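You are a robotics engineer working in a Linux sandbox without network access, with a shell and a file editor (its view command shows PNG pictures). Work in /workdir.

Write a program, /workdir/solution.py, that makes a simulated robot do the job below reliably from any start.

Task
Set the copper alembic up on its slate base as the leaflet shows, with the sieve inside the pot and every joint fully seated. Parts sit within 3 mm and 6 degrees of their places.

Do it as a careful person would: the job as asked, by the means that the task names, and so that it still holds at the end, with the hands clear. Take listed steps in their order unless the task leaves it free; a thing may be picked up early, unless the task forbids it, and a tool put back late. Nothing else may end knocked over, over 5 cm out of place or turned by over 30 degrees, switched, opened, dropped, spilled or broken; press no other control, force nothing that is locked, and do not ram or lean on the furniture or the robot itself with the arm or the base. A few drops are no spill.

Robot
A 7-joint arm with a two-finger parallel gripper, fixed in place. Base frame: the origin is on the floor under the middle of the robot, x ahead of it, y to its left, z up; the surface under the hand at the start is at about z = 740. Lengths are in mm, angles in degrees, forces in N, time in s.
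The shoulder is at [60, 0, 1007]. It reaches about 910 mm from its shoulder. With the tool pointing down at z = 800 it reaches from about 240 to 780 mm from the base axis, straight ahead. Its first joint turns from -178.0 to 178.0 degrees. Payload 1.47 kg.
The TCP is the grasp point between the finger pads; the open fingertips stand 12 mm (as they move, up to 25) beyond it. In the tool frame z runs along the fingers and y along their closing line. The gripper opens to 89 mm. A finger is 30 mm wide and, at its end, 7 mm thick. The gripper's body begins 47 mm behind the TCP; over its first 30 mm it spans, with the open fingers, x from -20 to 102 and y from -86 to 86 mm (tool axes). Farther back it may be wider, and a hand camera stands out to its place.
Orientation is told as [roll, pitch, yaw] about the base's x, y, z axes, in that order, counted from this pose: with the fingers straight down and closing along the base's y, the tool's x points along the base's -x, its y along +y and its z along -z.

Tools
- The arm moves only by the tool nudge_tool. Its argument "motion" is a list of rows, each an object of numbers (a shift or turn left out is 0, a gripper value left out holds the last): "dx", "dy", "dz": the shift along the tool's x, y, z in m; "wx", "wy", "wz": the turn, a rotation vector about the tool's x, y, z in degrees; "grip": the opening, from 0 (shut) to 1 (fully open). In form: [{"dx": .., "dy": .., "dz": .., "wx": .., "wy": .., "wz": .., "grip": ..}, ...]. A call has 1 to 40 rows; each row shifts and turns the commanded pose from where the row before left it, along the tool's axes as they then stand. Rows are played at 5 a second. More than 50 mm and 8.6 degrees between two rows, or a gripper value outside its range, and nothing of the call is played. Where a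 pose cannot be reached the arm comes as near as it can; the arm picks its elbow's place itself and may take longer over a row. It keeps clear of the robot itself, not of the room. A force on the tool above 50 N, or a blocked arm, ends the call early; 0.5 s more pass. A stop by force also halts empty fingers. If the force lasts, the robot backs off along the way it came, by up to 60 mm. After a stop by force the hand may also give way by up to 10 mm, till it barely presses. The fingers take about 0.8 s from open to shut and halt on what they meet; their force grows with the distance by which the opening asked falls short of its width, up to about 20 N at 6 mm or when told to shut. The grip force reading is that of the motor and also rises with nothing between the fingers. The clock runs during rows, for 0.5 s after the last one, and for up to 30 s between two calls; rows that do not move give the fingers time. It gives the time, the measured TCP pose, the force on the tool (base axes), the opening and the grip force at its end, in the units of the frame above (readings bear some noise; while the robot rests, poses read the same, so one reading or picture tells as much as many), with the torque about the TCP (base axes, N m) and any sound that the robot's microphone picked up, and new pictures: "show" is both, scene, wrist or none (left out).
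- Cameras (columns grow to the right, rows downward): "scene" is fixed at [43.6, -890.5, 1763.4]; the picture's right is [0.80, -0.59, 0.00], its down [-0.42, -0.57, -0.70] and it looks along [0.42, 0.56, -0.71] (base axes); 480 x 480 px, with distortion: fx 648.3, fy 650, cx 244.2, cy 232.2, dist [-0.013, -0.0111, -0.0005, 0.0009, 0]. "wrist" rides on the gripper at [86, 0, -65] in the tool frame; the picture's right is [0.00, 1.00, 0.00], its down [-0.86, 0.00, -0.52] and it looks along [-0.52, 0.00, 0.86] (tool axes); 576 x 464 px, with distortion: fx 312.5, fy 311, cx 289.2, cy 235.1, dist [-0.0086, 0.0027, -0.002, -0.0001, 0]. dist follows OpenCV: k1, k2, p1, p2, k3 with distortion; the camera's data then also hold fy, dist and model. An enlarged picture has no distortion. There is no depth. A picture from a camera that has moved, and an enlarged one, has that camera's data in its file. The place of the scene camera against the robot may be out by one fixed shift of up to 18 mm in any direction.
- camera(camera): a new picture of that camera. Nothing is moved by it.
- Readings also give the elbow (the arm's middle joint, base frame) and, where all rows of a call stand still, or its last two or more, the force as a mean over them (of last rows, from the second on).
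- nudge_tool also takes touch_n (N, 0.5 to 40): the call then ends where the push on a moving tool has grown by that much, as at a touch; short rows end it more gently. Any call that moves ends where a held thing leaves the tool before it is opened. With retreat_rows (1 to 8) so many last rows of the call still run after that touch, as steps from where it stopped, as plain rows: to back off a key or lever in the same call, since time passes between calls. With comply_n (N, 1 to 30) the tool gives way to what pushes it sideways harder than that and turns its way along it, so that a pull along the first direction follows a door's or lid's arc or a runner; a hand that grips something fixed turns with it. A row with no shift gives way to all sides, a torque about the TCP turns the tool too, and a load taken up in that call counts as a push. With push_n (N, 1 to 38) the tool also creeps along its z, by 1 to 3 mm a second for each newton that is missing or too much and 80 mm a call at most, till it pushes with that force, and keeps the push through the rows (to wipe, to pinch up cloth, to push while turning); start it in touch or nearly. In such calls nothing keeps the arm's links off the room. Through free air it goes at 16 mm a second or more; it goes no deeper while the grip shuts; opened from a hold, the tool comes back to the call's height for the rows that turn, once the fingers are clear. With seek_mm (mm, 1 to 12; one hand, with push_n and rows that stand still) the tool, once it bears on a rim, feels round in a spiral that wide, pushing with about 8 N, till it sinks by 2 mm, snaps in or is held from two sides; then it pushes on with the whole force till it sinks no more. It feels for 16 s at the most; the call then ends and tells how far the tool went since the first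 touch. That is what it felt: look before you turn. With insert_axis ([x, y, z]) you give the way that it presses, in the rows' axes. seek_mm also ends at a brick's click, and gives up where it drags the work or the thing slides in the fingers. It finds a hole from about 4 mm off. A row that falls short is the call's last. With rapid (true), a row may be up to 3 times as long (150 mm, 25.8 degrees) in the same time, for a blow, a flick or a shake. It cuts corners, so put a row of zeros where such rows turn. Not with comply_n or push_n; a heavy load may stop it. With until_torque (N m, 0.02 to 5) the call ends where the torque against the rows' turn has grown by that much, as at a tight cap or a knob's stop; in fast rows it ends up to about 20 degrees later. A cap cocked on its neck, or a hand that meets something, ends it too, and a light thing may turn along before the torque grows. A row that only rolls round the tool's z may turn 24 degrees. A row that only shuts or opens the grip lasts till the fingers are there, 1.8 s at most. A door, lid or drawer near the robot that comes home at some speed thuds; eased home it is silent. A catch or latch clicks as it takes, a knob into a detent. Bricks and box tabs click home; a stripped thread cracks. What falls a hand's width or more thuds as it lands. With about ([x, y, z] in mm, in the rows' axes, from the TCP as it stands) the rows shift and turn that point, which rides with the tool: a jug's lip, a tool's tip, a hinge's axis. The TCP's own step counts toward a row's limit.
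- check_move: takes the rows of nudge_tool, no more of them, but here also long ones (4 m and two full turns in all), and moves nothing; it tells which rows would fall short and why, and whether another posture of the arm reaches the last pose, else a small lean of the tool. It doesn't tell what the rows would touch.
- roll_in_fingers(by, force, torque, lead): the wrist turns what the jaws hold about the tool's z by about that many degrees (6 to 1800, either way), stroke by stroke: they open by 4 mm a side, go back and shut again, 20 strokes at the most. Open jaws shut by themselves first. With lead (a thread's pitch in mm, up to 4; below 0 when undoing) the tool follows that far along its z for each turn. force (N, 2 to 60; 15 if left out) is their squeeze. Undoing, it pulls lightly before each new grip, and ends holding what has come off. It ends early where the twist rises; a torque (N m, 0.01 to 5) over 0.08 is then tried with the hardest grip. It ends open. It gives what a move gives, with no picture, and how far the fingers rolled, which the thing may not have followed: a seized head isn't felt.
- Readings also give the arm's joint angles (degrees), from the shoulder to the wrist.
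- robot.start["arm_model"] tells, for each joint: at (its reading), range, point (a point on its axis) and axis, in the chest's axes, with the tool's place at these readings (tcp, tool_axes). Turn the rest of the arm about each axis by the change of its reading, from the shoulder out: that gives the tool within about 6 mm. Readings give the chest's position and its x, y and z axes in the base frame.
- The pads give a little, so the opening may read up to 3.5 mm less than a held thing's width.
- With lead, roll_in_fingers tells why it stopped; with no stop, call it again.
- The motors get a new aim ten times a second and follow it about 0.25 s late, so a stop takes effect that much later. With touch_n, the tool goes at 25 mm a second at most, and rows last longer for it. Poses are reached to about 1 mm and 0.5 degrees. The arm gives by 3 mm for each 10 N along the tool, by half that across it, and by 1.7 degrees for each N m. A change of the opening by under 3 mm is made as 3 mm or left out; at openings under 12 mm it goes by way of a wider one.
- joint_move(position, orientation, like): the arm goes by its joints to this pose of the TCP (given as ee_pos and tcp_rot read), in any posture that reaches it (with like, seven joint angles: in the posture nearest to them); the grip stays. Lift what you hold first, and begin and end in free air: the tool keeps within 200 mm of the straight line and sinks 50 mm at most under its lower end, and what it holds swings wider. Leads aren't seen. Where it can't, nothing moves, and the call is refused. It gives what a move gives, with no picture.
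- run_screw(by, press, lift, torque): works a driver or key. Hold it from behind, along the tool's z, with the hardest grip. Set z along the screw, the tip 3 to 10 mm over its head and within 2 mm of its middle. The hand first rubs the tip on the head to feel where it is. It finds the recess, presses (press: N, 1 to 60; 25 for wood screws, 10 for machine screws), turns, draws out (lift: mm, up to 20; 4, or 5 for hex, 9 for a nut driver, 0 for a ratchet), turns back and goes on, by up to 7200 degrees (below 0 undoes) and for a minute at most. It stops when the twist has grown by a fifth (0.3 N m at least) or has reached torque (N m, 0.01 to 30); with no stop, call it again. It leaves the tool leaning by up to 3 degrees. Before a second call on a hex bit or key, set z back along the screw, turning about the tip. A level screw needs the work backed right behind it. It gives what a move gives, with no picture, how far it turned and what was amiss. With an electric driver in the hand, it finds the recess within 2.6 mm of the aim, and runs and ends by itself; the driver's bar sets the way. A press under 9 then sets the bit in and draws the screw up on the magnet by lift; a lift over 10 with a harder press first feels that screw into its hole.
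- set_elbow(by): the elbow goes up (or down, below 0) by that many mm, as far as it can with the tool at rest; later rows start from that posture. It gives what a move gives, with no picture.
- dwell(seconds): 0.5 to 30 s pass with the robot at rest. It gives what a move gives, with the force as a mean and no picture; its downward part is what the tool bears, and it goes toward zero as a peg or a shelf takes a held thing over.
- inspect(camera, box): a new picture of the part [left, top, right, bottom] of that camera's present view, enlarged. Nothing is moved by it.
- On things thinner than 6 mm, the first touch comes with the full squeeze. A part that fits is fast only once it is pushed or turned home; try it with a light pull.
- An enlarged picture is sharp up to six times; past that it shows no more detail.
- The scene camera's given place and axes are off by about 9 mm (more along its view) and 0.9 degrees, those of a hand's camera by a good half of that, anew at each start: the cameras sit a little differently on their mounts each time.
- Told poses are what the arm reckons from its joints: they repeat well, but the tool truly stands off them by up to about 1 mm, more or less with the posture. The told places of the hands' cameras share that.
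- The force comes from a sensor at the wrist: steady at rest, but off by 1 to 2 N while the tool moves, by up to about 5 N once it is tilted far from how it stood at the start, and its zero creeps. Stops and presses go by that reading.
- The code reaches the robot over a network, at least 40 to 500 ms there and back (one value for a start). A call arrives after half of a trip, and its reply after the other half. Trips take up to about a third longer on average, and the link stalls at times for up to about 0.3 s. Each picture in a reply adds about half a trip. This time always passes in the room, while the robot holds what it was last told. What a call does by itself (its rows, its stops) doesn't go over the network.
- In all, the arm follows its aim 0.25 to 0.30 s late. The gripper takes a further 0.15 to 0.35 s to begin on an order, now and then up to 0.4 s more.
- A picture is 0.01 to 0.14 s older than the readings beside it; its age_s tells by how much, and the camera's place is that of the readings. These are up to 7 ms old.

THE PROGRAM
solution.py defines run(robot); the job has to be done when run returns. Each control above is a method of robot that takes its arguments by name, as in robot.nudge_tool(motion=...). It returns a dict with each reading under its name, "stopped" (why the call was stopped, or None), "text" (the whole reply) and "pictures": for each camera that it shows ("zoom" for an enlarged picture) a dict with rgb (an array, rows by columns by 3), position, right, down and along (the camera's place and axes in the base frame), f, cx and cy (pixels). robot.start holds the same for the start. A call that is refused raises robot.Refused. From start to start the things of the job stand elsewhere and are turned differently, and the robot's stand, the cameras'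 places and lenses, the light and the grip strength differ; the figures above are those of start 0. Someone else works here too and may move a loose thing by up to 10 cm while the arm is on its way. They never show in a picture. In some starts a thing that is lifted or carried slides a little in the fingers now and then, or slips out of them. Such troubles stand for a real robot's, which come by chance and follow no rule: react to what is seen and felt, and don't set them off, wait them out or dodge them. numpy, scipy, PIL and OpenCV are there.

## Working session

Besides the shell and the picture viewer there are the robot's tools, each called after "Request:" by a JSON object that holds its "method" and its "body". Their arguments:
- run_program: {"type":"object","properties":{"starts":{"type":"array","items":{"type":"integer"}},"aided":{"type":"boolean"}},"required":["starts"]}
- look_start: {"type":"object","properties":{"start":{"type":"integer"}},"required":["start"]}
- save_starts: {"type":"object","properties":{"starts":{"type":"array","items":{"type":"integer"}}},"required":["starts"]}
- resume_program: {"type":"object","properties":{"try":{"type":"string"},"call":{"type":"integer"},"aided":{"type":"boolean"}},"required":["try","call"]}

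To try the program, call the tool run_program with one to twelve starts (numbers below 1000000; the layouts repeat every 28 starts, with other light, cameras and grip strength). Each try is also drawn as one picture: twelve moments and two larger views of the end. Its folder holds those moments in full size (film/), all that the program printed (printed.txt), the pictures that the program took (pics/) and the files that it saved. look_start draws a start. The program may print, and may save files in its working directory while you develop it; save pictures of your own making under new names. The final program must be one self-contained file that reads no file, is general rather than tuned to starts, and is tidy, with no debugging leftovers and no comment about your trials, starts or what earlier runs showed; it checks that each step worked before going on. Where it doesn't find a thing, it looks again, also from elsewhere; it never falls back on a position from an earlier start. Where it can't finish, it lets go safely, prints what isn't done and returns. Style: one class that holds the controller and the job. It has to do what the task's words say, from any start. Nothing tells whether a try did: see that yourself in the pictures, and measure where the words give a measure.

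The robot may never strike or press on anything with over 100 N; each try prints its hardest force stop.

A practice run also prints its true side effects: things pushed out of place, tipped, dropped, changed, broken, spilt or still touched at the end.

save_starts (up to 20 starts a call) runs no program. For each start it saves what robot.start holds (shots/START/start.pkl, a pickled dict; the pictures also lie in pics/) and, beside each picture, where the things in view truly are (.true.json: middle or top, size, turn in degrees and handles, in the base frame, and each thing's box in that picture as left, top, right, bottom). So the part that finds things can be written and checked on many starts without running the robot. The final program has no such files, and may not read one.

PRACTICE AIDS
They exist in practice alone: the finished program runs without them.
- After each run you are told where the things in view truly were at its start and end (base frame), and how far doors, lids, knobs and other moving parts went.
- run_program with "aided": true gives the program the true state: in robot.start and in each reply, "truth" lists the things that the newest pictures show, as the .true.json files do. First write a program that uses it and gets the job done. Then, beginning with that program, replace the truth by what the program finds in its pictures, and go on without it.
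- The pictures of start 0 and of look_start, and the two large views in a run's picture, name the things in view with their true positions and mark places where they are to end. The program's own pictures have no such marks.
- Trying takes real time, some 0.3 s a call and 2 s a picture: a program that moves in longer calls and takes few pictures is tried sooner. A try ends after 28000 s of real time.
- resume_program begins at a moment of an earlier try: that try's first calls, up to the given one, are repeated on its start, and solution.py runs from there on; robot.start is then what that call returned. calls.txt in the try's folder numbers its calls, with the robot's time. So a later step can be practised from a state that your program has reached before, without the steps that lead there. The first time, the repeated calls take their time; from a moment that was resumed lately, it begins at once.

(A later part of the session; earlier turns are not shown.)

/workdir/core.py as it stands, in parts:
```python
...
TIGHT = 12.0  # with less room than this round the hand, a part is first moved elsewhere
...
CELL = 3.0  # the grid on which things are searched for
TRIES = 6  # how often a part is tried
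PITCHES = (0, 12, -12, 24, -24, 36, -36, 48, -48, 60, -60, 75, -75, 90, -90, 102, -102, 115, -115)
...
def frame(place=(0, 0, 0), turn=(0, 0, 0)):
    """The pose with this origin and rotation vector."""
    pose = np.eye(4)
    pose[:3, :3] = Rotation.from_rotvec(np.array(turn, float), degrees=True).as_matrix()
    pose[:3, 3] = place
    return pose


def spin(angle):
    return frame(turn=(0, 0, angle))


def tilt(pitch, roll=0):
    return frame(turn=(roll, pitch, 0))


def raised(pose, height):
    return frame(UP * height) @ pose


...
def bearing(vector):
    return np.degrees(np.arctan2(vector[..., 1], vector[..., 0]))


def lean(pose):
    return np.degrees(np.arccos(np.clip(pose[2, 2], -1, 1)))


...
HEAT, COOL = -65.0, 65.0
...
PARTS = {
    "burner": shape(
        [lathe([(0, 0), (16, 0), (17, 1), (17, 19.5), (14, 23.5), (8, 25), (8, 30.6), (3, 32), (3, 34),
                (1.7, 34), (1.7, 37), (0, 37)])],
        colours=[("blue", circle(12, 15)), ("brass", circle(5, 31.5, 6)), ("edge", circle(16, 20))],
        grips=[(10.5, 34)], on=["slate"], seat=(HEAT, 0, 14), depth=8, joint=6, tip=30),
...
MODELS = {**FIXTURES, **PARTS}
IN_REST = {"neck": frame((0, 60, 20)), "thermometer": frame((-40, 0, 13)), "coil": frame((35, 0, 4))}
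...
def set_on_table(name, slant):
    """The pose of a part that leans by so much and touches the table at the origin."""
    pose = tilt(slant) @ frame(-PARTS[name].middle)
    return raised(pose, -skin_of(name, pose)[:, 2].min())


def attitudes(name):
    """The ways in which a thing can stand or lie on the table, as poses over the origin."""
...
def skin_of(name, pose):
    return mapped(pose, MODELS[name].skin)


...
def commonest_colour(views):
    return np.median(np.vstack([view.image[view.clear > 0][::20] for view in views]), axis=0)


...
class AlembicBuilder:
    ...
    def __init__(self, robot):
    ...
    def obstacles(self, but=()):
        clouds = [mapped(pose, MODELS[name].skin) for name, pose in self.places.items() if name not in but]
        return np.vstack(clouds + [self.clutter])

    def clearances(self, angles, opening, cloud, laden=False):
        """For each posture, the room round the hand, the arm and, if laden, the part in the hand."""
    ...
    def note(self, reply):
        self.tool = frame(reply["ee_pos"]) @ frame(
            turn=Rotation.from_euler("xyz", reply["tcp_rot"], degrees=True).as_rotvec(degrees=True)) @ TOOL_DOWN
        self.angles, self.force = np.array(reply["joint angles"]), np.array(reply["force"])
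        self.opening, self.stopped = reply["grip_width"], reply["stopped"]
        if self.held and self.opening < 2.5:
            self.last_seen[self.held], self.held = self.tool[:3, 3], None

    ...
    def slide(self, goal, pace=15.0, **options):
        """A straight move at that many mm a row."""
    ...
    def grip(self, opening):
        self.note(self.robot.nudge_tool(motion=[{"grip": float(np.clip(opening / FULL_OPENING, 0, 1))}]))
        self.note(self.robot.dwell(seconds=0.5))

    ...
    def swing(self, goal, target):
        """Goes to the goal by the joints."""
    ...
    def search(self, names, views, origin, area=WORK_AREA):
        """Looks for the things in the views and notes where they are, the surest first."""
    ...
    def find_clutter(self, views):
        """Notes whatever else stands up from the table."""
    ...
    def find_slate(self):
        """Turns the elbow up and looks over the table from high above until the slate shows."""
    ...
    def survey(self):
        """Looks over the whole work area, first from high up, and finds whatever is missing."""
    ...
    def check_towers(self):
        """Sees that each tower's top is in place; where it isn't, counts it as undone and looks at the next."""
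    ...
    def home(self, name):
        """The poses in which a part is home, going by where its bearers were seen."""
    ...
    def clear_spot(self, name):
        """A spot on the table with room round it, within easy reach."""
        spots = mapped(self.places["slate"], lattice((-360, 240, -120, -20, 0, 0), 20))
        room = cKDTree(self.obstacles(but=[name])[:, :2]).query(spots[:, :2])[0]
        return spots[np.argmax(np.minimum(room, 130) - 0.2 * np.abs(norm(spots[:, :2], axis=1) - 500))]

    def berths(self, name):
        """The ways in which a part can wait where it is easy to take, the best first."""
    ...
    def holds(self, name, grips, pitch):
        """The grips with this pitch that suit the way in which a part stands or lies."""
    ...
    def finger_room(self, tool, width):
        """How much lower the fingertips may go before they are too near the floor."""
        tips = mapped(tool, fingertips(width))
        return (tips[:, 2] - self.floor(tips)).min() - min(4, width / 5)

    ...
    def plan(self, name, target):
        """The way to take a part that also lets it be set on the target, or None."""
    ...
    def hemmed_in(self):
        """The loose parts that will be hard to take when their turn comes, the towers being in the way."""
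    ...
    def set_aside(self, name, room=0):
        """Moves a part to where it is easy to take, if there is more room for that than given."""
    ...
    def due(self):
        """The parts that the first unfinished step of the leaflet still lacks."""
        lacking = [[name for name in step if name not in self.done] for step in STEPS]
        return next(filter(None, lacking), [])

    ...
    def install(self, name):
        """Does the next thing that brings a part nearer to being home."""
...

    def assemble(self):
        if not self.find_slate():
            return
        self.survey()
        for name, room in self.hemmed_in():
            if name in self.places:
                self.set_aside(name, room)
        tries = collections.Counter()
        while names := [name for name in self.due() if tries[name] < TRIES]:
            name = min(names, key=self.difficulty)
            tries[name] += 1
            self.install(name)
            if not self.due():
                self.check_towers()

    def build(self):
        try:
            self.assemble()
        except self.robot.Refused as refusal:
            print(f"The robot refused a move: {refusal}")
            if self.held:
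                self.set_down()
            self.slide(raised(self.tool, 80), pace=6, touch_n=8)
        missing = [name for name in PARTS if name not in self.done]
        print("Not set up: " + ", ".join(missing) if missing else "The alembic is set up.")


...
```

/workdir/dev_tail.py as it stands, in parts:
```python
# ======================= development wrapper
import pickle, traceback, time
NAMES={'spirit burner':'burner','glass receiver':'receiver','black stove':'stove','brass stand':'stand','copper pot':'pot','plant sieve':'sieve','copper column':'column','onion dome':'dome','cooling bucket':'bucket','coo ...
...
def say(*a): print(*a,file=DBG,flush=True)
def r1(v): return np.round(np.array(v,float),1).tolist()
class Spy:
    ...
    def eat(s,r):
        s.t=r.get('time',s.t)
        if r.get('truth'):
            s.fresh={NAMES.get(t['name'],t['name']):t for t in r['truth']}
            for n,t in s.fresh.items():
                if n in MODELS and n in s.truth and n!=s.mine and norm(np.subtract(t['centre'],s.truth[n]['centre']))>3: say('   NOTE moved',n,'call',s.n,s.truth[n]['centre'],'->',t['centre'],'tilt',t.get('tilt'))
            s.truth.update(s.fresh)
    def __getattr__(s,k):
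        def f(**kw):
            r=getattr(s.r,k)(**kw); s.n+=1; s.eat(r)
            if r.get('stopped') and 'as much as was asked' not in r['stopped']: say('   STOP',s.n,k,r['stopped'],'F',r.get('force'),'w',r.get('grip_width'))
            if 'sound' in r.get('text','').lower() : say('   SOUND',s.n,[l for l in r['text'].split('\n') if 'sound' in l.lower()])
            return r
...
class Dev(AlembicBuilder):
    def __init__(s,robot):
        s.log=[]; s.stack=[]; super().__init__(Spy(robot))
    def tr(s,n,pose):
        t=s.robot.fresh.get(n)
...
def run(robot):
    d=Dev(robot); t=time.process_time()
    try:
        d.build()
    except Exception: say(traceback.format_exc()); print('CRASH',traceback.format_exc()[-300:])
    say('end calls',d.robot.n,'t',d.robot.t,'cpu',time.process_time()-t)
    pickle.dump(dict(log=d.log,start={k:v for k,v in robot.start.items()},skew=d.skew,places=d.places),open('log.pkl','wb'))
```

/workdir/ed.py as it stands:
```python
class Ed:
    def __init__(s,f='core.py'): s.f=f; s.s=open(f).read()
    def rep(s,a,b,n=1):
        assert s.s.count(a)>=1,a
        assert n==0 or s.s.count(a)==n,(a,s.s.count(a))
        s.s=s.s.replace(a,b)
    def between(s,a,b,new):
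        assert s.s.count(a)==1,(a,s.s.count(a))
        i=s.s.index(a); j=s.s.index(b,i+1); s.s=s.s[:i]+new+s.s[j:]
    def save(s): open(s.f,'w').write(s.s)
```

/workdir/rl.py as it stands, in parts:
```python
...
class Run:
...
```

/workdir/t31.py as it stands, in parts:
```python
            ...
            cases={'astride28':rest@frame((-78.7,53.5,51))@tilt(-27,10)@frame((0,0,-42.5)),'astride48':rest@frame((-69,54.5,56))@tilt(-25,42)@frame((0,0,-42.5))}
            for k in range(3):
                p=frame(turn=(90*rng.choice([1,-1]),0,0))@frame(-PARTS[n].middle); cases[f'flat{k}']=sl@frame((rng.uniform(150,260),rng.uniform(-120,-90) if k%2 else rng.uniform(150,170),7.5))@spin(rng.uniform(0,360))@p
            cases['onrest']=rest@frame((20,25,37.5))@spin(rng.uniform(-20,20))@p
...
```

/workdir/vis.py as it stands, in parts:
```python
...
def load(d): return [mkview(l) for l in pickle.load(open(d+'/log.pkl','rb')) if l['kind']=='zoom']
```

```bash
cd /workdir; cat > dg.py <<'EOF'
"""short story of a run for the given parts"""
import sys,re
parts=sys.argv[1].split(',')
for f in sys.argv[2:]:
    print('==',f); cur=''; last=''
    for l in open('runs/'+f+'/dbg.txt'):
        t=l.strip()
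        if t.startswith('> install') or l.startswith('> set_aside'): cur=t.split()[2]
        if cur not in parts: continue
        if re.match(r'(< plan|DROP|found|STOP|SOUND|NOTE|gap|> set_aside|> set_down|> make_room|> survey|File|\w+Error)',t) or 'False' in t and not re.match(r'touch|< (take|put|sight)',t) or t.startswith('slid') and 'v' in parts or t.startswith('fit') and 'v' in parts:
            t=re.sub(r' w[\d.]+$| q\[.*?\]|; the commanded.*','',t)[:130]
            if t!=last: print(' ',t)
            last=t
EOF
python3 dg.py coil,sieve 017_start19; python3 dg.py neck,thermometer 017_start21 017_start22 017_start25
```

```text
== 017_start19
  < plan sieve w14 lean12 set12 r14 c26
  DROP sieve side 51 z 854 view 95
  found sieve m0.37 x0.15 e0 lean116/115
  < plan coil w18 lean22 set102 r30 c41
  < swing  False
  < travel  False
  < look_closely coil False
  found coil m0.42 x0.06 e1 lean90/90
  < plan coil w18 lean22 set102 r30 c42
  < swing  False
  < travel  False
  < look_closely coil False
  found coil m0.47 x0.27 e1 lean90/90
  < plan coil w18 lean22 set102 r30 c42
  < swing  False
  < travel  False
  < look_closely coil False
  found coil m0.43 x0.07 e1 lean90/90
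  < plan coil w18 lean22 set102 r30 c42
  < swing  False
  < travel  False
  < look_closely coil False
  found coil m0.45 x0.33 e1 lean90/90
  < plan coil w18 lean22 set102 r30 c42
  < swing  False
  < travel  False
  < look_closely coil False
  found coil m0.47 x0.07 e1 lean90/90
  < plan coil w18 lean22 set102 r30 c42
  < swing  False
  < travel  False
  < look_closely coil False
  found coil m0.45 x0.30 e1 lean90/90
  < plan sieve None
  > set_aside sieve call 697 t 1590
  < plan sieve None
  < plan sieve w14 lean1 set115 r35 c75
  gap -2.8 drift [-0.1, 0.4] call 723
  < sharpen sieve False
  < let_go sieve False
  found sieve m0.44 x0.00 e1 lean1/0
  < plan sieve w14 lean1 set0 r70 c0
  gap 1.4 drift [0.9, 0.1] call 795
== 017_start21
  < plan neck w10 lean0 set0 r56 c5
  DROP neck side 33 z 904 view 132
  found neck m0.52 x0.25 e0 lean27/27
  < plan neck w10 lean2 set25 r27 c21
  gap -0.6 drift [-0.1, 0.3] call 600
  < plan thermometer w34 lean12 set12 r32 c5
  DROP thermometer side 23 z 865 view 157
  found thermometer m0.30 x0.03 e0 lean180/180
  < plan thermometer None
  > set_aside thermometer call 673 t 1340
  < plan thermometer None
  < set_aside thermometer False
  > make_room thermometer call 673 t 1340
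  < make_room thermometer False
  found thermometer m0.30 x0.05 e0 lean180/180
  < plan thermometer None
  > set_aside thermometer call 714 t 1452
  < plan thermometer None
  < set_aside thermometer False
  > make_room thermometer call 714 t 1452
  < make_room thermometer False
  found thermometer m0.31 x0.05 e0 lean180/180
  < plan thermometer None
  > set_aside thermometer call 755 t 1562
  < plan thermometer None
  < set_aside thermometer False
  > make_room thermometer call 755 t 1562
  < make_room thermometer False
  found thermometer m0.31 x0.04 e0 lean180/180
  < plan thermometer None
  > set_aside thermometer call 796 t 1671
  < plan thermometer None
  < set_aside thermometer False
  > make_room thermometer call 796 t 1671
  < make_room thermometer False
  found thermometer m0.32 x0.05 e0 lean180/180
  < plan thermometer None
  > set_aside thermometer call 837 t 1781
  < plan thermometer None
  < set_aside thermometer False
  > make_room thermometer call 837 t 1781
  < make_room thermometer False
  found thermometer m0.31 x0.05 e0 lean180/180
== 017_start22
  < plan neck w10 lean0 set0 r56 c5
  DROP neck side 44 z 940 view 144
  found neck m0.47 x0.30 e1 lean81/81
  < plan neck None
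  > set_aside neck call 620 t 1182
  < plan neck None
  < set_aside neck False
  > make_room neck call 620 t 1182
  > set_aside thermometer call 620 t 1182
  < plan thermometer w34 lean12 set12 r23 c9
  DROP thermometer side 16 z 875 view 159
  found thermometer m0.30 x0.06 e1 lean180/180
  < plan neck None
  > set_aside neck call 679 t 1328
  < plan neck None
  < set_aside neck False
  > make_room neck call 679 t 1328
  > set_aside thermometer call 679 t 1328
  < plan thermometer None
  < set_aside thermometer False
  < make_room neck False
  found neck m0.50 x0.28 e1 lean83/81
  < plan neck None
  > set_aside neck call 723 t 1456
  < plan neck None
  < set_aside neck False
  > make_room neck call 723 t 1456
  > set_aside thermometer call 723 t 1456
  < plan thermometer None
  < set_aside thermometer False
  < make_room neck False
  found neck m0.48 x0.28 e1 lean82/81
  NOTE review gone ['thermometer'] view 191
  found thermometer m0.32 x0.06 e1 lean180/180
  < plan neck None
  > set_aside neck call 783 t 1617
  < plan neck None
  < set_aside neck False
  > make_room neck call 783 t 1617
  > set_aside thermometer call 783 t 1617
  < plan thermometer None
  < set_aside thermometer False
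  < make_room neck False
  found neck m0.49 x0.29 e1 lean82/81
  < plan neck None
  > set_aside neck call 823 t 1748
  < plan neck None
  < set_aside neck False
  > make_room neck call 823 t 1748
  > set_aside thermometer call 823 t 1748
  < plan thermometer None
  < set_aside thermometer False
  < make_room neck False
  found neck m0.47 x0.29 e1 lean82/81
== 017_start25
  < plan neck w10 lean12 set12 r48 c10
  DROP neck side 10 z 913 view 149
  found neck m0.50 x0.07 e0 lean29/29
  < plan neck w10 lean3 set25 r26 c22
  gap -1.2 drift [-0.1, 0.4] call 662
  < plan thermometer w34 lean12 set12 r33 c5
  DROP thermometer side 23 z 854 view 174
  found thermometer m0.27 x0.05 e0 lean180/180
  < plan thermometer None
  > set_aside thermometer call 735 t 1521
  < plan thermometer None
  < set_aside thermometer False
  > make_room thermometer call 735 t 1521
  < make_room thermometer False
  found thermometer m0.32 x0.23 e0 lean180/180
  < plan thermometer None
  > set_aside thermometer call 775 t 1643
  < plan thermometer None
  < set_aside thermometer False
  > make_room thermometer call 775 t 1643
  < make_room thermometer False
  found thermometer m0.27 x0.07 e0 lean180/180
  < plan thermometer None
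  > set_aside thermometer call 815 t 1763
  < plan thermometer None
  < set_aside thermometer False
  > make_room thermometer call 815 t 1763
  < make_room thermometer False
  found thermometer m0.27 x0.06 e0 lean180/180
  < plan thermometer None
  > set_aside thermometer call 855 t 1882
  < plan thermometer None
  < set_aside thermometer False
  > make_room thermometer call 855 t 1882
  < make_room thermometer False
  found thermometer m0.28 x0.05 e0 lean180/180
  < plan thermometer None
  > set_aside thermometer call 895 t 2003
  < plan thermometer None
  < set_aside thermometer False
  > make_room thermometer call 895 t 2003
  < make_room thermometer False
  found thermometer m0.29 x0.05 e1 lean180/180
```

```bash
cd /workdir && grep -n -m1 -B6 -A4 "swing  False" <(sed -n '/install coil/,$p' runs/017_start19/dbg.txt) | cut -c1-170; n=$(grep -m1 "> recover coil" runs/017_start19/dbg.txt | awk '{print $5}'); sed -n "$((n-8)),$((n+3))p" runs/017_start19/calls.txt | cut -c1-200; grep -c "swing  False" runs/01[5-7]*/dbg.txt | grep -v ":0"; for s in 12 24; do python3 st.py runs/017_start$s | cut -c1-150; done
```

```text
1-> install coil call 406 t 802
2-  < plan coil w18 lean22 set102 r30 c41 q[126.0, 29.0, -64.0, 147.0, 40.0, 11.0, 147.0] w88.7
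3-  > take coil call 409 t 815
4:        < swing  False w31.5
5-      < travel  False w31.5
6-    < look_closely coil False w31.5
7-  < take coil False w31.5
8-  > recover coil call 414 t 838
406 802.1 s inspect
407 813.6 s nudge_tool
408 815.1 s nudge_tool
409 815.4 s inspect
410 819.5 s nudge_tool
411 820.7 s dwell
412 832.0 s nudge_tool
413 835.1 s nudge_tool
414 837.7 s nudge_tool
415 841.8 s nudge_tool
416 843.6 s nudge_tool
417 844.7 s dwell
runs/015_start12/dbg.txt:1
runs/015_start13/dbg.txt:1
runs/015_start15/dbg.txt:1
runs/015_start6/dbg.txt:1
runs/016_start19/dbg.txt:1
runs/016_start21/dbg.txt:1
runs/016_start6/dbg.txt:1
runs/017_start12/dbg.txt:2
runs/017_start19/dbg.txt:6
runs/017_start21/dbg.txt:1
== runs/017_start12
  < swing  False w88.8
  < travel  False w88.8
  STOP 168 nudge_tool stopped in row 6: the held thing left the tool; the commanded pose is now the measured one F [0.0, 0.3, -0.5] w 0.0
  < travel  False w0.0
  < look_closely slate False w0.0
  < sight_bearers stand False w0.0
  < put stand False w0.0
  > recover stand call 168 t 305
  home burner [47, 48] u0.44 d [-0.2, -0.6, -0.0] err [1.0, -0.3, -1.0] tilt 0.0/0
  home receiver [49, 50] u0.59 d [0.1, -0.1, -0.0] err [0.8, 0.1, -0.0] tilt 0.0/0
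  doubt stand -> m0.46 c0.66 lean0 err [1.2, 0.0, -0.0] tilt 0.0/0
  found stand m0.46 x0.20 e1 lean0/0
  DROP sieve side 18 z 879 view 98
  < take sieve False w0.0
  > recover sieve call 375 t 682
  home pot [98, 99] u0.46 d [0.3, 0.0, -0.0] err [1.2, -0.7, 0.3] tilt 0.0/0
  home bucket [100, 101] u0.56 d [-0.2, 0.1, -0.0] err [0.7, -0.3, 0.3] tilt 0.0/0
  doubt sieve -> m0.36 c0.64 lean1 err [0.8, 0.4, 0.6] tilt 1.2/0
  found sieve m0.36 x0.11 e1 lean1/0
  < swing  False w17.6
  < travel  False w17.6
  < insert  False w17.6
  coil slid [2.5, 0.0, -0.0] [0.0, -0.0, -0.0] view 123 true [0.9, -0.8, 2.4] err [1.7, -3.2, -0.5] tilt 0.1/3
  coil slid [0.0, 0.0, 0.0] [-0.0, 0.0, -0.0] view 124 true [0.2, -1.7, 2.4] err [1.0, -3.6, -1.2] tilt 0.1/3
  coil gap 26.2 drift [0.6, 0.0] call 478
  < insert  False w17.9
  coil slid [-2.3, 0.0, 2.4] [0.0, -2.3, 0.0] view 125 true [0.1, -0.6, 1.9] err [0.5, -0.6, 1.0] tilt 2.3/2
  coil gap 1.3 drift [1.2, -2.6] call 489
  DROP neck side 18 z 912 view 151
  < take neck False w0.0
  > recover neck call 593 t 1128
  home dome [151, 152] u0.52 d [0.3, 0.0, 0.0] err [1.3, 0.3, 0.3] tilt 0.0/0
  home coil [153, 154] u0.56 d [0.6, -2.0, -0.0] err [1.1, -0.6, -0.0] tilt 0.0/0
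  doubt neck -> m0.59 c0.75 lean5 err [0.6, -0.3, 0.2] tilt 5.1/5
  found neck m0.59 x0.00 e1 lean5/5
  DROP thermometer side 15 z 846 view 176
  < take thermometer False w0.0
  > recover thermometer call 692 t 1333
  home neck [176, 177] u0.52 d [-0.1, 0.3, -0.0] err [1.2, -0.3, 0.8] tilt 0.0/0
  home neck [178, 179] u0.56 d [-0.0, 0.2, -0.0] err [1.3, -0.4, 0.8] tilt 0.0/0
  doubt thermometer -> m0.45 c0.73 lean0 err [1.0, -0.5, 0.0] tilt 0.0/0
  found thermometer m0.45 x0.01 e1 lean0/0
  home thermometer [195, 196] u0.56 d [-0.1, -0.4, -0.0] err [0.9, -0.5, 0.3] tilt 0.0/0
  home neck [197, 198] u0.55 d [0.3, -0.4, -0.0] err [0.6, -0.5, 0.8] tilt 0.0/0
  end calls 776 t 1533.2 cpu 181.539122015
  gaps rec0.0 bur0.5 sto0.7 sta-0.3 pot-0.2 buc-0.3 sie0.8 coi26.2 coi1.3 col0.1 dom0.3 nec-0.7 the0.4
== runs/017_start24
  DROP sieve side 59 z 842 view 83
  < take sieve False w0.0
  > recover sieve call 328 t 590
  home pot [83, 84] u0.50 d [-0.2, -0.6, 0.0] err [-1.1, -0.8, 0.3] tilt 0.0/0
  home bucket [85, 86] u0.66 d [-0.2, -0.3, 0.0] err [-0.8, -0.5, 0.3] tilt 0.0/0
  doubt sieve -> m0.43 c0.67 lean1 err [-0.5, -0.3, 0.8] tilt 0.9/0
  found sieve m0.43 x0.14 e1 lean1/0
  DROP neck side 35 z 910 view 133
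  < take neck False w0.0
  > recover neck call 532 t 992
  home dome [133, 134] u0.60 d [-0.0, -0.2, 0.0] err [-1.3, -0.4, 0.3] tilt 0.0/0
  home coil [135, 136] u0.49 d [-1.3, 0.5, -0.0] err [-1.2, 0.1, -0.0] tilt 0.0/0
  doubt neck -> m0.51 c0.78 lean33 err [-1.0, 0.3, -0.0] tilt 32.8/33
  found neck m0.51 x0.06 e1 lean33/33
  DROP thermometer side 6 z 851 view 158
  < take thermometer False w0.0
  > recover thermometer call 635 t 1225
  home neck [158, 159] u0.54 d [-0.9, 0.8, 0.0] err [-0.9, -0.4, 0.8] tilt 0.0/0
  home neck [160, 161] u0.56 d [-1.0, 0.7, -0.0] err [-1.1, -0.4, 0.8] tilt 0.0/0
  doubt thermometer -> m0.39 c0.59 lean90 err [-1.3, 0.4, 0.1] tilt 89.9/90
  found thermometer m0.39 x0.28 e1 lean90/90
  fit thermometer [169] u0.37 d [0.4, -0.1, 0.0] [-0.0, 0.0, 0.0] err [-0.9, 0.3, 0.1] tilt 89.9/90
  < look_closely neck False w33.3
  home thermometer [176, 177] u0.62 d [-0.5, 0.3, 0.0] err [-0.4, 0.1, 0.3] tilt 0.0/0
  home neck [178, 179] u0.57 d [-1.0, 0.7, -0.0] err [-1.1, -0.5, 0.8] tilt 0.0/0
  end calls 717 t 1426.8 cpu 183.797708473
  gaps rec-0.1 bur-0.1 sto-0.1 sta0.4 buc-0.2 pot-0.3 sie0.8 coi1.1 col-0.4 dom-0.1 nec-0.7 the0.1
```

```bash
cd /workdir && python3 - <<'EOF'
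from ed import Ed
e=Ed()
e.between('    def assemble(self):','    def build(self):','''    def prepare(self):
        """Finds everything, and moves what would be hemmed in later. False if there is no slate."""
        if not self.find_slate():
            return False
        self.survey()
        for name, room in self.hemmed_in():
            if name in self.places:
                self.set_aside(name, room)
        return True

    def assemble(self):
        tries = collections.Counter()
        while names := [name for name in self.due() if tries[name] < TRIES]:
            name = min(names, key=self.difficulty)
            tries[name] += 1
            self.install(name)
            if not self.due():
                self.check_towers()

''')
e.rep('''            self.assemble()
''','''            if self.prepare():
                self.assemble()
''')
e.save()
e=Ed('dev_tail.py')
e.rep('''            r=getattr(s.r,k)(**kw); s.n+=1; s.eat(r)
''','''            try: r=getattr(s.r,k)(**kw)
            except s.Refused as x: say('   NOTE refused',k,s.n,str(x)[:300],'now',r1(s.q),'like',r1(kw.get('like',0))); raise
            s.n+=1; s.eat(r)
            if k=='joint_move': say('   joint_move',s.n,'like',r1(kw['like']),'got',r['joint angles'])
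            if k=='nudge_tool' and re.search('short|near as|reach|could not',r['text']): say('   short',s.n,r['text'][:260].replace('\\n',' / '),r['joint angles'])
''')
e.rep('''        s.t=r.get('time',s.t)
''','''        s.t=r.get('time',s.t); s.q=r.get('joint angles',getattr(s,'q',None))
''')
e.rep('import pickle, traceback, time','import pickle, traceback, time, re, base64, zlib')
e.rep('''        s.log=[]; s.stack=[]; super().__init__(Spy(robot))
''','''        s.log=[]; s.stack=[]; spy=Spy(robot)
        if STATE:
            S=pickle.loads(zlib.decompress(base64.b64decode(STATE)))
            S=min(S,key=lambda S:abs(S['time']-robot.start['time'])); spy.start=S['start']; spy.n=S['call']
        super().__init__(spy)
        if STATE:
            s.note(robot.start); s.aim=s.tool
            for k in ('skew','places','done','table','table_colour','clutter'): setattr(s,k,S[k])
            s.surveys=1; s.prepare=lambda: True
''')
e.rep('''start={k:v for k,v in robot.start.items()}''','''start=dict(d.robot.start),table_colour=d.table_colour,clutter=d.clutter''')
e.save()
EOF
cat > mk.sh <<'EOF'
#!/bin/bash
# usage: mk.sh DROPMODE [statefile]
( cat core.py; echo; echo "CHEAT=${1:-0}; STATE='$( [ -n "$2" ] && cat $2 )'"; cat dev_tail.py ) > solution.py; python3 -m py_compile solution.py
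EOF
cat > mkstate.py <<'EOF'
"""mkstate.py run:call ... -> tmp/state.txt ; state from the first picture at or after the call"""
import sys,base64,zlib
from rl import *
out=[]
for a in sys.argv[1:]:
    d,call=a.split(':'); call=int(call); r=Run('runs/'+d); b=r.b; D=pickle.load(open(r.d+'/log.pkl','rb'))
    l=[l for l in r.L if l['call']>=call][0]
    if 'clutter' in D: b.table_colour,b.clutter=D['table_colour'],D['clutter']
    else:
        V=r.survey(); b.table_colour=commonest_colour(V[:4]); b.places=[q for q in r.L if q['stack'] and q['stack'][0][0] in('install','set_aside')][0]['places']; b.find_clutter(V)
    start={k:v for k,v in D['start'].items() if k not in('pictures','truth')}; w=dict(D['start']['pictures']['wrist']); w['rgb']=w['rgb']*0; start['pictures']={'wrist':w}
    line=[x for x in open(r.d+'/calls.txt') if x.split()[0]==str(call)][0]
    out.append(dict(call=call,time=float(line.split()[1]),start=start,skew=D['skew'],places=l['places'],done=l['done'],table=b.table,table_colour=b.table_colour,clutter=b.clutter)); print(a,line.strip(),l['done'][-1:],l['held'],[n for n in MODELS if n not in l['places']])
open('tmp/state.txt','w').write(base64.b64encode(zlib.compress(pickle.dumps(out))).decode())
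EOF
python3 mkstate.py 017_start19:406 && ./mk.sh 0 tmp/state.txt && sed -i 's/^TRIES = 6/TRIES = 1/' solution.py
```

```text
017_start19:406 406 802.1 s inspect ['bucket'] None ['sieve']
```

Request:
{"method": "resume_program", "body": {"try": "017_start19", "call": 406, "aided": true}}

```text
start 19: the program ran to its end; ended at 1113 s after 124 calls; force stops 0; side effects: none; picture: runs/018_start19/film.png
truly, at the start (base frame, mm): spirit burner middle [240.0, 646.0, 758.0], turned -2.0 degrees; glass receiver middle [572.0, 113.0, 760.0], turned 77.0 degrees; black stove middle [180.0, 421.0, 766.0], turned 7.0 degrees; brass stand middle [169.0, 716.0, 773.0], turned -176.0 degrees; copper pot middle [103.0, 521.0, 774.0], turned 128.0 degrees; plant sieve middle [485.0, 231.0, 756.0], turned -65.0 degrees; copper column middle [70.0, 622.0, 763.0], turned 34.0 degrees; onion dome middle [368.0, 587.0, 769.0], turned -25.0 degrees; cooling bucket middle [456.0, 154.0, 776.0], turned 27.0 degrees; cooling coil middle [335.0, 269.0, 763.0], turned 150.0 degrees; swan neck middle [605.0, 265.0, 803.0], turned -45.0 degrees; dial thermometer middle [533.0, 389.0, 757.0], turned -173.0 degrees; blue capped bottle middle [-38.0, 632.0, 777.0], turned -45.0 degrees; orange capped bottle middle [-83.0, 677.0, 777.0], turned -45.0 degrees; pink capped bottle middle [7.0, 677.0, 777.0], turned -45.0 degrees; white capped bottle middle [-127.0, 721.0, 777.0], turned -45.0 degrees
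truly, at the end (base frame, mm): spirit burner middle [342.0, 449.0, 772.0], turned -17.0 degrees; glass receiver middle [435.0, 358.0, 774.0], turned 106.0 degrees; black stove middle [343.0, 449.0, 780.0], turned -8.0 degrees; brass stand middle [435.0, 357.0, 787.0], turned 154.0 degrees; copper pot middle [343.0, 449.0, 833.0], turned 104.0 degrees; plant sieve middle [150.0, 476.0, 756.0], turned 49.0 degrees; copper column middle [70.0, 622.0, 763.0], turned 34.0 degrees; onion dome middle [368.0, 587.0, 769.0], turned -25.0 degrees; cooling bucket middle [435.0, 358.0, 849.0], turned 57.0 degrees; cooling coil middle [335.0, 269.0, 763.0], turned 150.0 degrees; swan neck middle [605.0, 265.0, 803.0], turned -45.0 degrees; dial thermometer middle [533.0, 389.0, 757.0], turned -173.0 degrees; blue capped bottle middle [-38.0, 632.0, 777.0], turned -45.0 degrees; pink capped bottle middle [7.0, 677.0, 777.0], turned -45.0 degrees; orange capped bottle middle [-83.0, 677.0, 777.0], turned -45.0 degrees; coffee bean jar middle [46.0, 753.0, 760.0], turned -45.0 degrees
Not set up: sieve, coil, column, dome, neck, thermometer
```

```bash
cd /workdir; grep -E "refused|joint_move|short|< plan|False" runs/018_start19/dbg.txt | cut -c1-420 | head -20; python3 - <<'EOF'
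import pickle,numpy as np
D=pickle.load(open('/workdir/runs/017_start19/log.pkl','rb')); a=D['start']['arm_model']
print(a['range']); print(np.round(a['point'])); print(np.round(a['axis'],2)); print(a['at'])
EOF
```

```text
  < plan coil w18 lean22 set102 r30 c41 q[126.0, 29.0, -64.0, 147.0, 40.0, 11.0, 147.0] w88.7
   NOTE refused joint_move 414 it found no way there; nothing moved now [-5.6, -13.7, 53.1, 149.4, -9.3, 23.1, 175.2] like [149.3, 40.7, -98.1, 146.2, 47.8, 33.0, 133.8]
        < swing  False w31.5
      < travel  False w31.5
    < look_closely coil False w31.5
  < take coil False w31.5
   joint_move 419 like [51.8, 10.2, 0.3, 98.9, 5.2, 70.9, 87.7] got [50.7, 10.3, 1.6, 98.9, 5.0, 71.0, 87.9]
   joint_move 423 like [63.7, 12.2, -0.3, 96.2, -5.1, 72.7, -77.7] got [62.3, 12.2, 1.1, 96.2, -5.4, 72.6, -77.4]
   joint_move 427 like [37.6, 7.4, 0.2, 99.9, 5.2, 72.9, 86.8] got [38.0, 7.2, -0.2, 100.2, 5.2, 72.7, 86.8]
   joint_move 431 like [49.7, 9.0, -0.3, 97.7, -5.1, 74.2, -78.6] got [44.7, 9.0, 5.2, 97.8, -5.8, 74.1, -78.0]
   joint_move 447 like [37.4, -13.3, -0.5, 137.3, 5.9, 56.3, 84.8] got [37.3, -13.4, -0.5, 137.5, 6.0, 56.1, 84.5]
   joint_move 461 like [19.4, -26.5, -3.5, 129.4, 23.6, 66.9, -71.3] got [19.7, -26.5, -3.7, 129.3, 23.5, 67.0, -71.1]
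  < plan sieve None w88.3
    < plan sieve None w88.3
    < plan sieve w14 lean1 set115 r35 c75 q[26.0, 14.0, -0.0, 136.0, -1.0, 30.0, -25.0] w88.3
   joint_move 483 like [49.6, 26.2, 6.2, 131.5, 89.9, 67.3, -155.4] got [47.8, 26.2, 8.2, 131.5, 89.6, 66.4, -155.4]
            touch: False off goal [-0.1, 0.2, 1.9] F [1.0, -0.4, 1.5] call 487
        < sharpen sieve False w88.7
      < let_go sieve False w88.7
    < put sieve False w88.7
[[-175.0, 175.0], [-116.0, 118.0], [-175.0, 175.0], [-3.0, 181.0], [-175.0, 175.0], [-95.0, 178.0], [-175.0, 175.0]]
[[  60.    0.    0.]
 [  60.    0.    0.]
 [  80.  -50.  288.]
 [  60.   -2.  298.]
 [ -76.  320.  265.]
 [ -76.  320.  265.]
 [-105.  390.  168.]]
[[ 0.    0.    1.  ]
 [-0.93 -0.37  0.  ]
 [ 0.07 -0.17  0.98]
 [-0.92 -0.39 -0.  ]
 [-0.37  0.88 -0.31]
 [-0.92 -0.39 -0.  ]
 [ 0.   -0.   -1.  ]]
[111.96, -10.59, 0.94, 118.7, 0.17, 71.91, -67.19]
```

```bash
cd /workdir && python3 - <<'EOF'
from ed import Ed
e=Ed()
e.rep('''        if np.abs(self.angles - target).max() > 15 and not self.swing(goal, target):
            return False
        return self.slide(goal)
''','''        if np.abs(self.angles - target).max() > 15 and not self.swing(goal, target):
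            if self.stopped or self.clearances([self.angles], self.opening, self.obstacles())[0] < min(room, 10):
                return False
        return self.slide(goal)
''')
e.rep('''        cost = np.array([option[0] for option in options], float)
''','''        cost = np.array([option[0] for option in options]) + self.unrest * self.random.random(len(options))
''')
e.rep('''        """The best of the options (cost, tool poses, tag) by its cost, reach and room, or None."""''','''        """The best of the options (cost, tool poses, tag) by its cost, reach and room, or None.

        After failed tries the costs are shaken, so that the same way isn't chosen again and again.
        """''')
e.rep('''        self.done = []
        self.random''','''        self.done = []
        self.unrest = 0.0
        self.random''')
e.rep('''            tries[name] += 1
            self.install(name)
''','''            self.unrest = 8.0 * max(tries[name] - 1, 0)
            tries[name] += 1
            self.install(name, elsewhere=tries[name] == TRIES // 2)
''')
e.rep('TRIES = 6 ','TRIES = 8 ')
e.rep('''    def install(self, name):
        """Does the next thing that brings a part nearer to being home."""''','''    def install(self, name, elsewhere):
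        """Does the next thing that brings a part nearer to being home; if told so, it first moves it elsewhere."""''')
e.rep('''        if (plan is None or plan.room < TIGHT) and self.set_aside(name, plan.room if plan else 0):
''','''        room = plan.room if plan and not elsewhere else 0
        if room < TIGHT and self.set_aside(name, room):
''')
e.between('def set_on_table(name, slant):','def attitudes(','''def set_on_table(name, turn):
    """The pose of a part that is turned so and touches the table at the origin."""
    pose = turn @ frame(-PARTS[name].middle)
    return raised(pose, -skin_of(name, pose)[:, 2].min())


''')
e.rep('set_on_table(name, 90)','set_on_table(name, tilt(90))')
e.rep('set_on_table(name, slant) for','set_on_table(name, tilt(slant)) for')
e.between('    def berths(self, name):','    def holds(','''    def berths(self, name):
        """The ways in which a part can wait where it is easy to take, the best first."""
        part = PARTS[name]
        rolls, compass = [spin(yaw) for yaw in range(0, 360, 15)], [spin(yaw) for yaw in range(0, 360, 90)]
        if name in ("neck", "thermometer") and "rest" in self.places:
            seat = self.places["rest"] @ IN_REST[name]
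            if name == "neck":
                yield Record(poses=[seat], on=[], below=[], depth=20, joint=30, grips=part.grips)
            else:
                yield Record(poses=[seat @ roll for roll in rolls], on=["rest"], below=["rest"], depth=20, joint=10,
                             grips=part.grips)
        if name == "neck":  # flat with the side up that faces the robot, or leaning so that it sinks down that way
            ways = [[set_on_table(name, turn @ tilt(slope) @ roll @ tilt(0, -90)) for turn in compass for roll in rolls]
                    for slope in (0, 45, 60, 75)]
        else:
            poses = [pose for pose in attitudes(name) if lean(pose) < 140]
            poses[1:1] = [set_on_table(name, tilt(slant)) for slant in getattr(part, "tipped", ())]
            ways = [[turn @ pose @ roll for turn in compass[:1 if lean(pose) < 1 or name == "coil" else 4]
                     for roll in rolls] for pose in poses]
        spot = frame(self.clear_spot(name)) @ spin(bearing(-self.places["slate"][:3, 1]))
        for poses in ways:
            yield Record(poses=[spot @ pose for pose in poses], on=[], below=[], depth=10, joint=10, grips=part.grips)

''')
e.rep('tip=30)','tipped=[30])'); e.rep('tip=24)','tipped=[24])'); e.rep('tip=42)','tipped=[42])'); e.rep('tip=21)','tipped=[21])')
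e.rep('''seat=(HEAT, 0, 225.3), depth=19, joint=10),''','''seat=(HEAT, 0, 225.3), depth=19, joint=10, tipped=[103]),''')
e.rep('''# tip: how far it may lean on its foot and still right itself; fallen:''','''# tipped: leans from which it sinks toward upright when let go; fallen:''')
e.rep('''                if name == "neck":
                    poses.append(''','''                if len(target.poses) == 1:
                    poses.append(''')
e.rep('''            if lean(tool) > 85 and min(''','''            if min(''')
e.rep('''            if lean(grasp) > 118 and self.finger_room(grasp, grip.width) > 0:''','''            if lean(grasp) > 118 and self.finger_room(grasp, grip.width) > 0:''')
e.save()
EOF
sed -i "s/for k in range(3):/for k in range(4):/; s/rng.choice(\[1,-1\])/[1,-1][k\/\/2]/" t31.py
(OMP_NUM_THREADS=1 python3 t31.py neck 017_start{19,22} > tmp/a.txt 2>&1 &  OMP_NUM_THREADS=1 python3 t31.py thermometer 017_start{19,21,22,24,25} > tmp/b.txt 2>&1; wait); cat tmp/a.txt; grep -v " 56 " tmp/b.txt
```

```text
start19 neck astride28 lean18 set47 at[-7.0, 5.0, 95.0] r20 c24 | berth 0 lean17 set13 at[74.0, 0.0, 46.0] r21 c39 16s
start19 neck astride48 lean15 set35 at[65.0, 10.0, 53.0] r25 c32 | berth 0 lean32 set18 at[66.0, 5.0, 56.0] r21 c57 9s
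start19 neck flat0 None 10s
start19 neck flat1 None | berth 90 lean36 set77 at[6.0, 24.0, 72.0] r17 c50 8s
start19 neck flat2 lean12 set88 at[-17.0, -22.0, 77.0] r22 c50 | berth 0 lean36 set77 at[6.0, -24.0, 72.0] r8 c140 3s
start19 neck flat3 lean12 set82 at[45.0, -22.0, 49.0] r22 c49 | berth 0 lean36 set77 at[6.0, -24.0, 72.0] r7 c161 4s
start19 neck onrest lean12 set87 at[-4.0, -22.0, 74.0] r6 c80 | berth 0 lean36 set77 at[6.0, -24.0, 72.0] r6 c162 4s
start22 neck astride28 lean18 set47 at[-7.0, 5.0, 95.0] r20 c23 | berth 0 lean17 set13 at[74.0, 0.0, 46.0] r20 c39 15s
start22 neck astride48 lean15 set35 at[65.0, 10.0, 53.0] r25 c32 | berth 0 lean43 set14 at[66.0, 0.0, 57.0] r26 c56 11s
start22 neck flat0 None | berth 90 lean0 set90 at[-28.0, 20.0, 78.0] r5 c110 10s
start22 neck flat1 lean48 set65 at[29.0, 23.0, 61.0] r14 c99 | berth 90 lean24 set81 at[8.0, 24.0, 71.0] r31 c25 12s
start22 neck flat2 lean24 set87 at[-19.0, -24.0, 77.0] r9 c79 | berth 0 lean36 set81 at[-7.0, -24.0, 76.0] r7 c167 3s
start22 neck flat3 lean24 set81 at[8.0, -24.0, 71.0] r26 c54 | berth 0 lean48 set74 at[4.0, -23.0, 72.0] r11 c135 2s
start22 neck onrest lean24 set90 at[-32.0, -24.0, 78.0] r6 c94 | berth 0 lean36 set71 at[31.0, -24.0, 59.0] r5 c150 4s
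start19 thermometer 90 lean15 set75 at[-15.0, 0.0, 44.0] r26 c14 1s
start19 thermometer 180 None | berth 103 lean24 set156 at[-1.0, 3.0, -12.0] r22 c27 17s
start21 thermometer 90 None 2s
start21 thermometer 180 None | berth 103 lean24 set156 at[3.0, 1.0, -12.0] r27 c21 7s
start22 thermometer 90 lean22 set102 at[-22.0, 6.0, 33.0] r20 c31 1s
start22 thermometer 180 None | berth 103 lean24 set156 at[0.0, -3.0, -12.0] r23 c26 16s
start24 thermometer 90 lean18 set90 at[-19.0, -5.0, 39.0] r21 c29 1s
start24 thermometer 180 None | berth 103 lean36 set144 at[5.0, 1.0, -12.0] r29 c20 8s
start25 thermometer 90 lean22 set102 at[-22.0, -6.0, 33.0] r3 c93 1s
start25 thermometer 180 None | berth 103 lean12 set168 at[-1.0, -1.0, -10.0] r10 c111 8s
```

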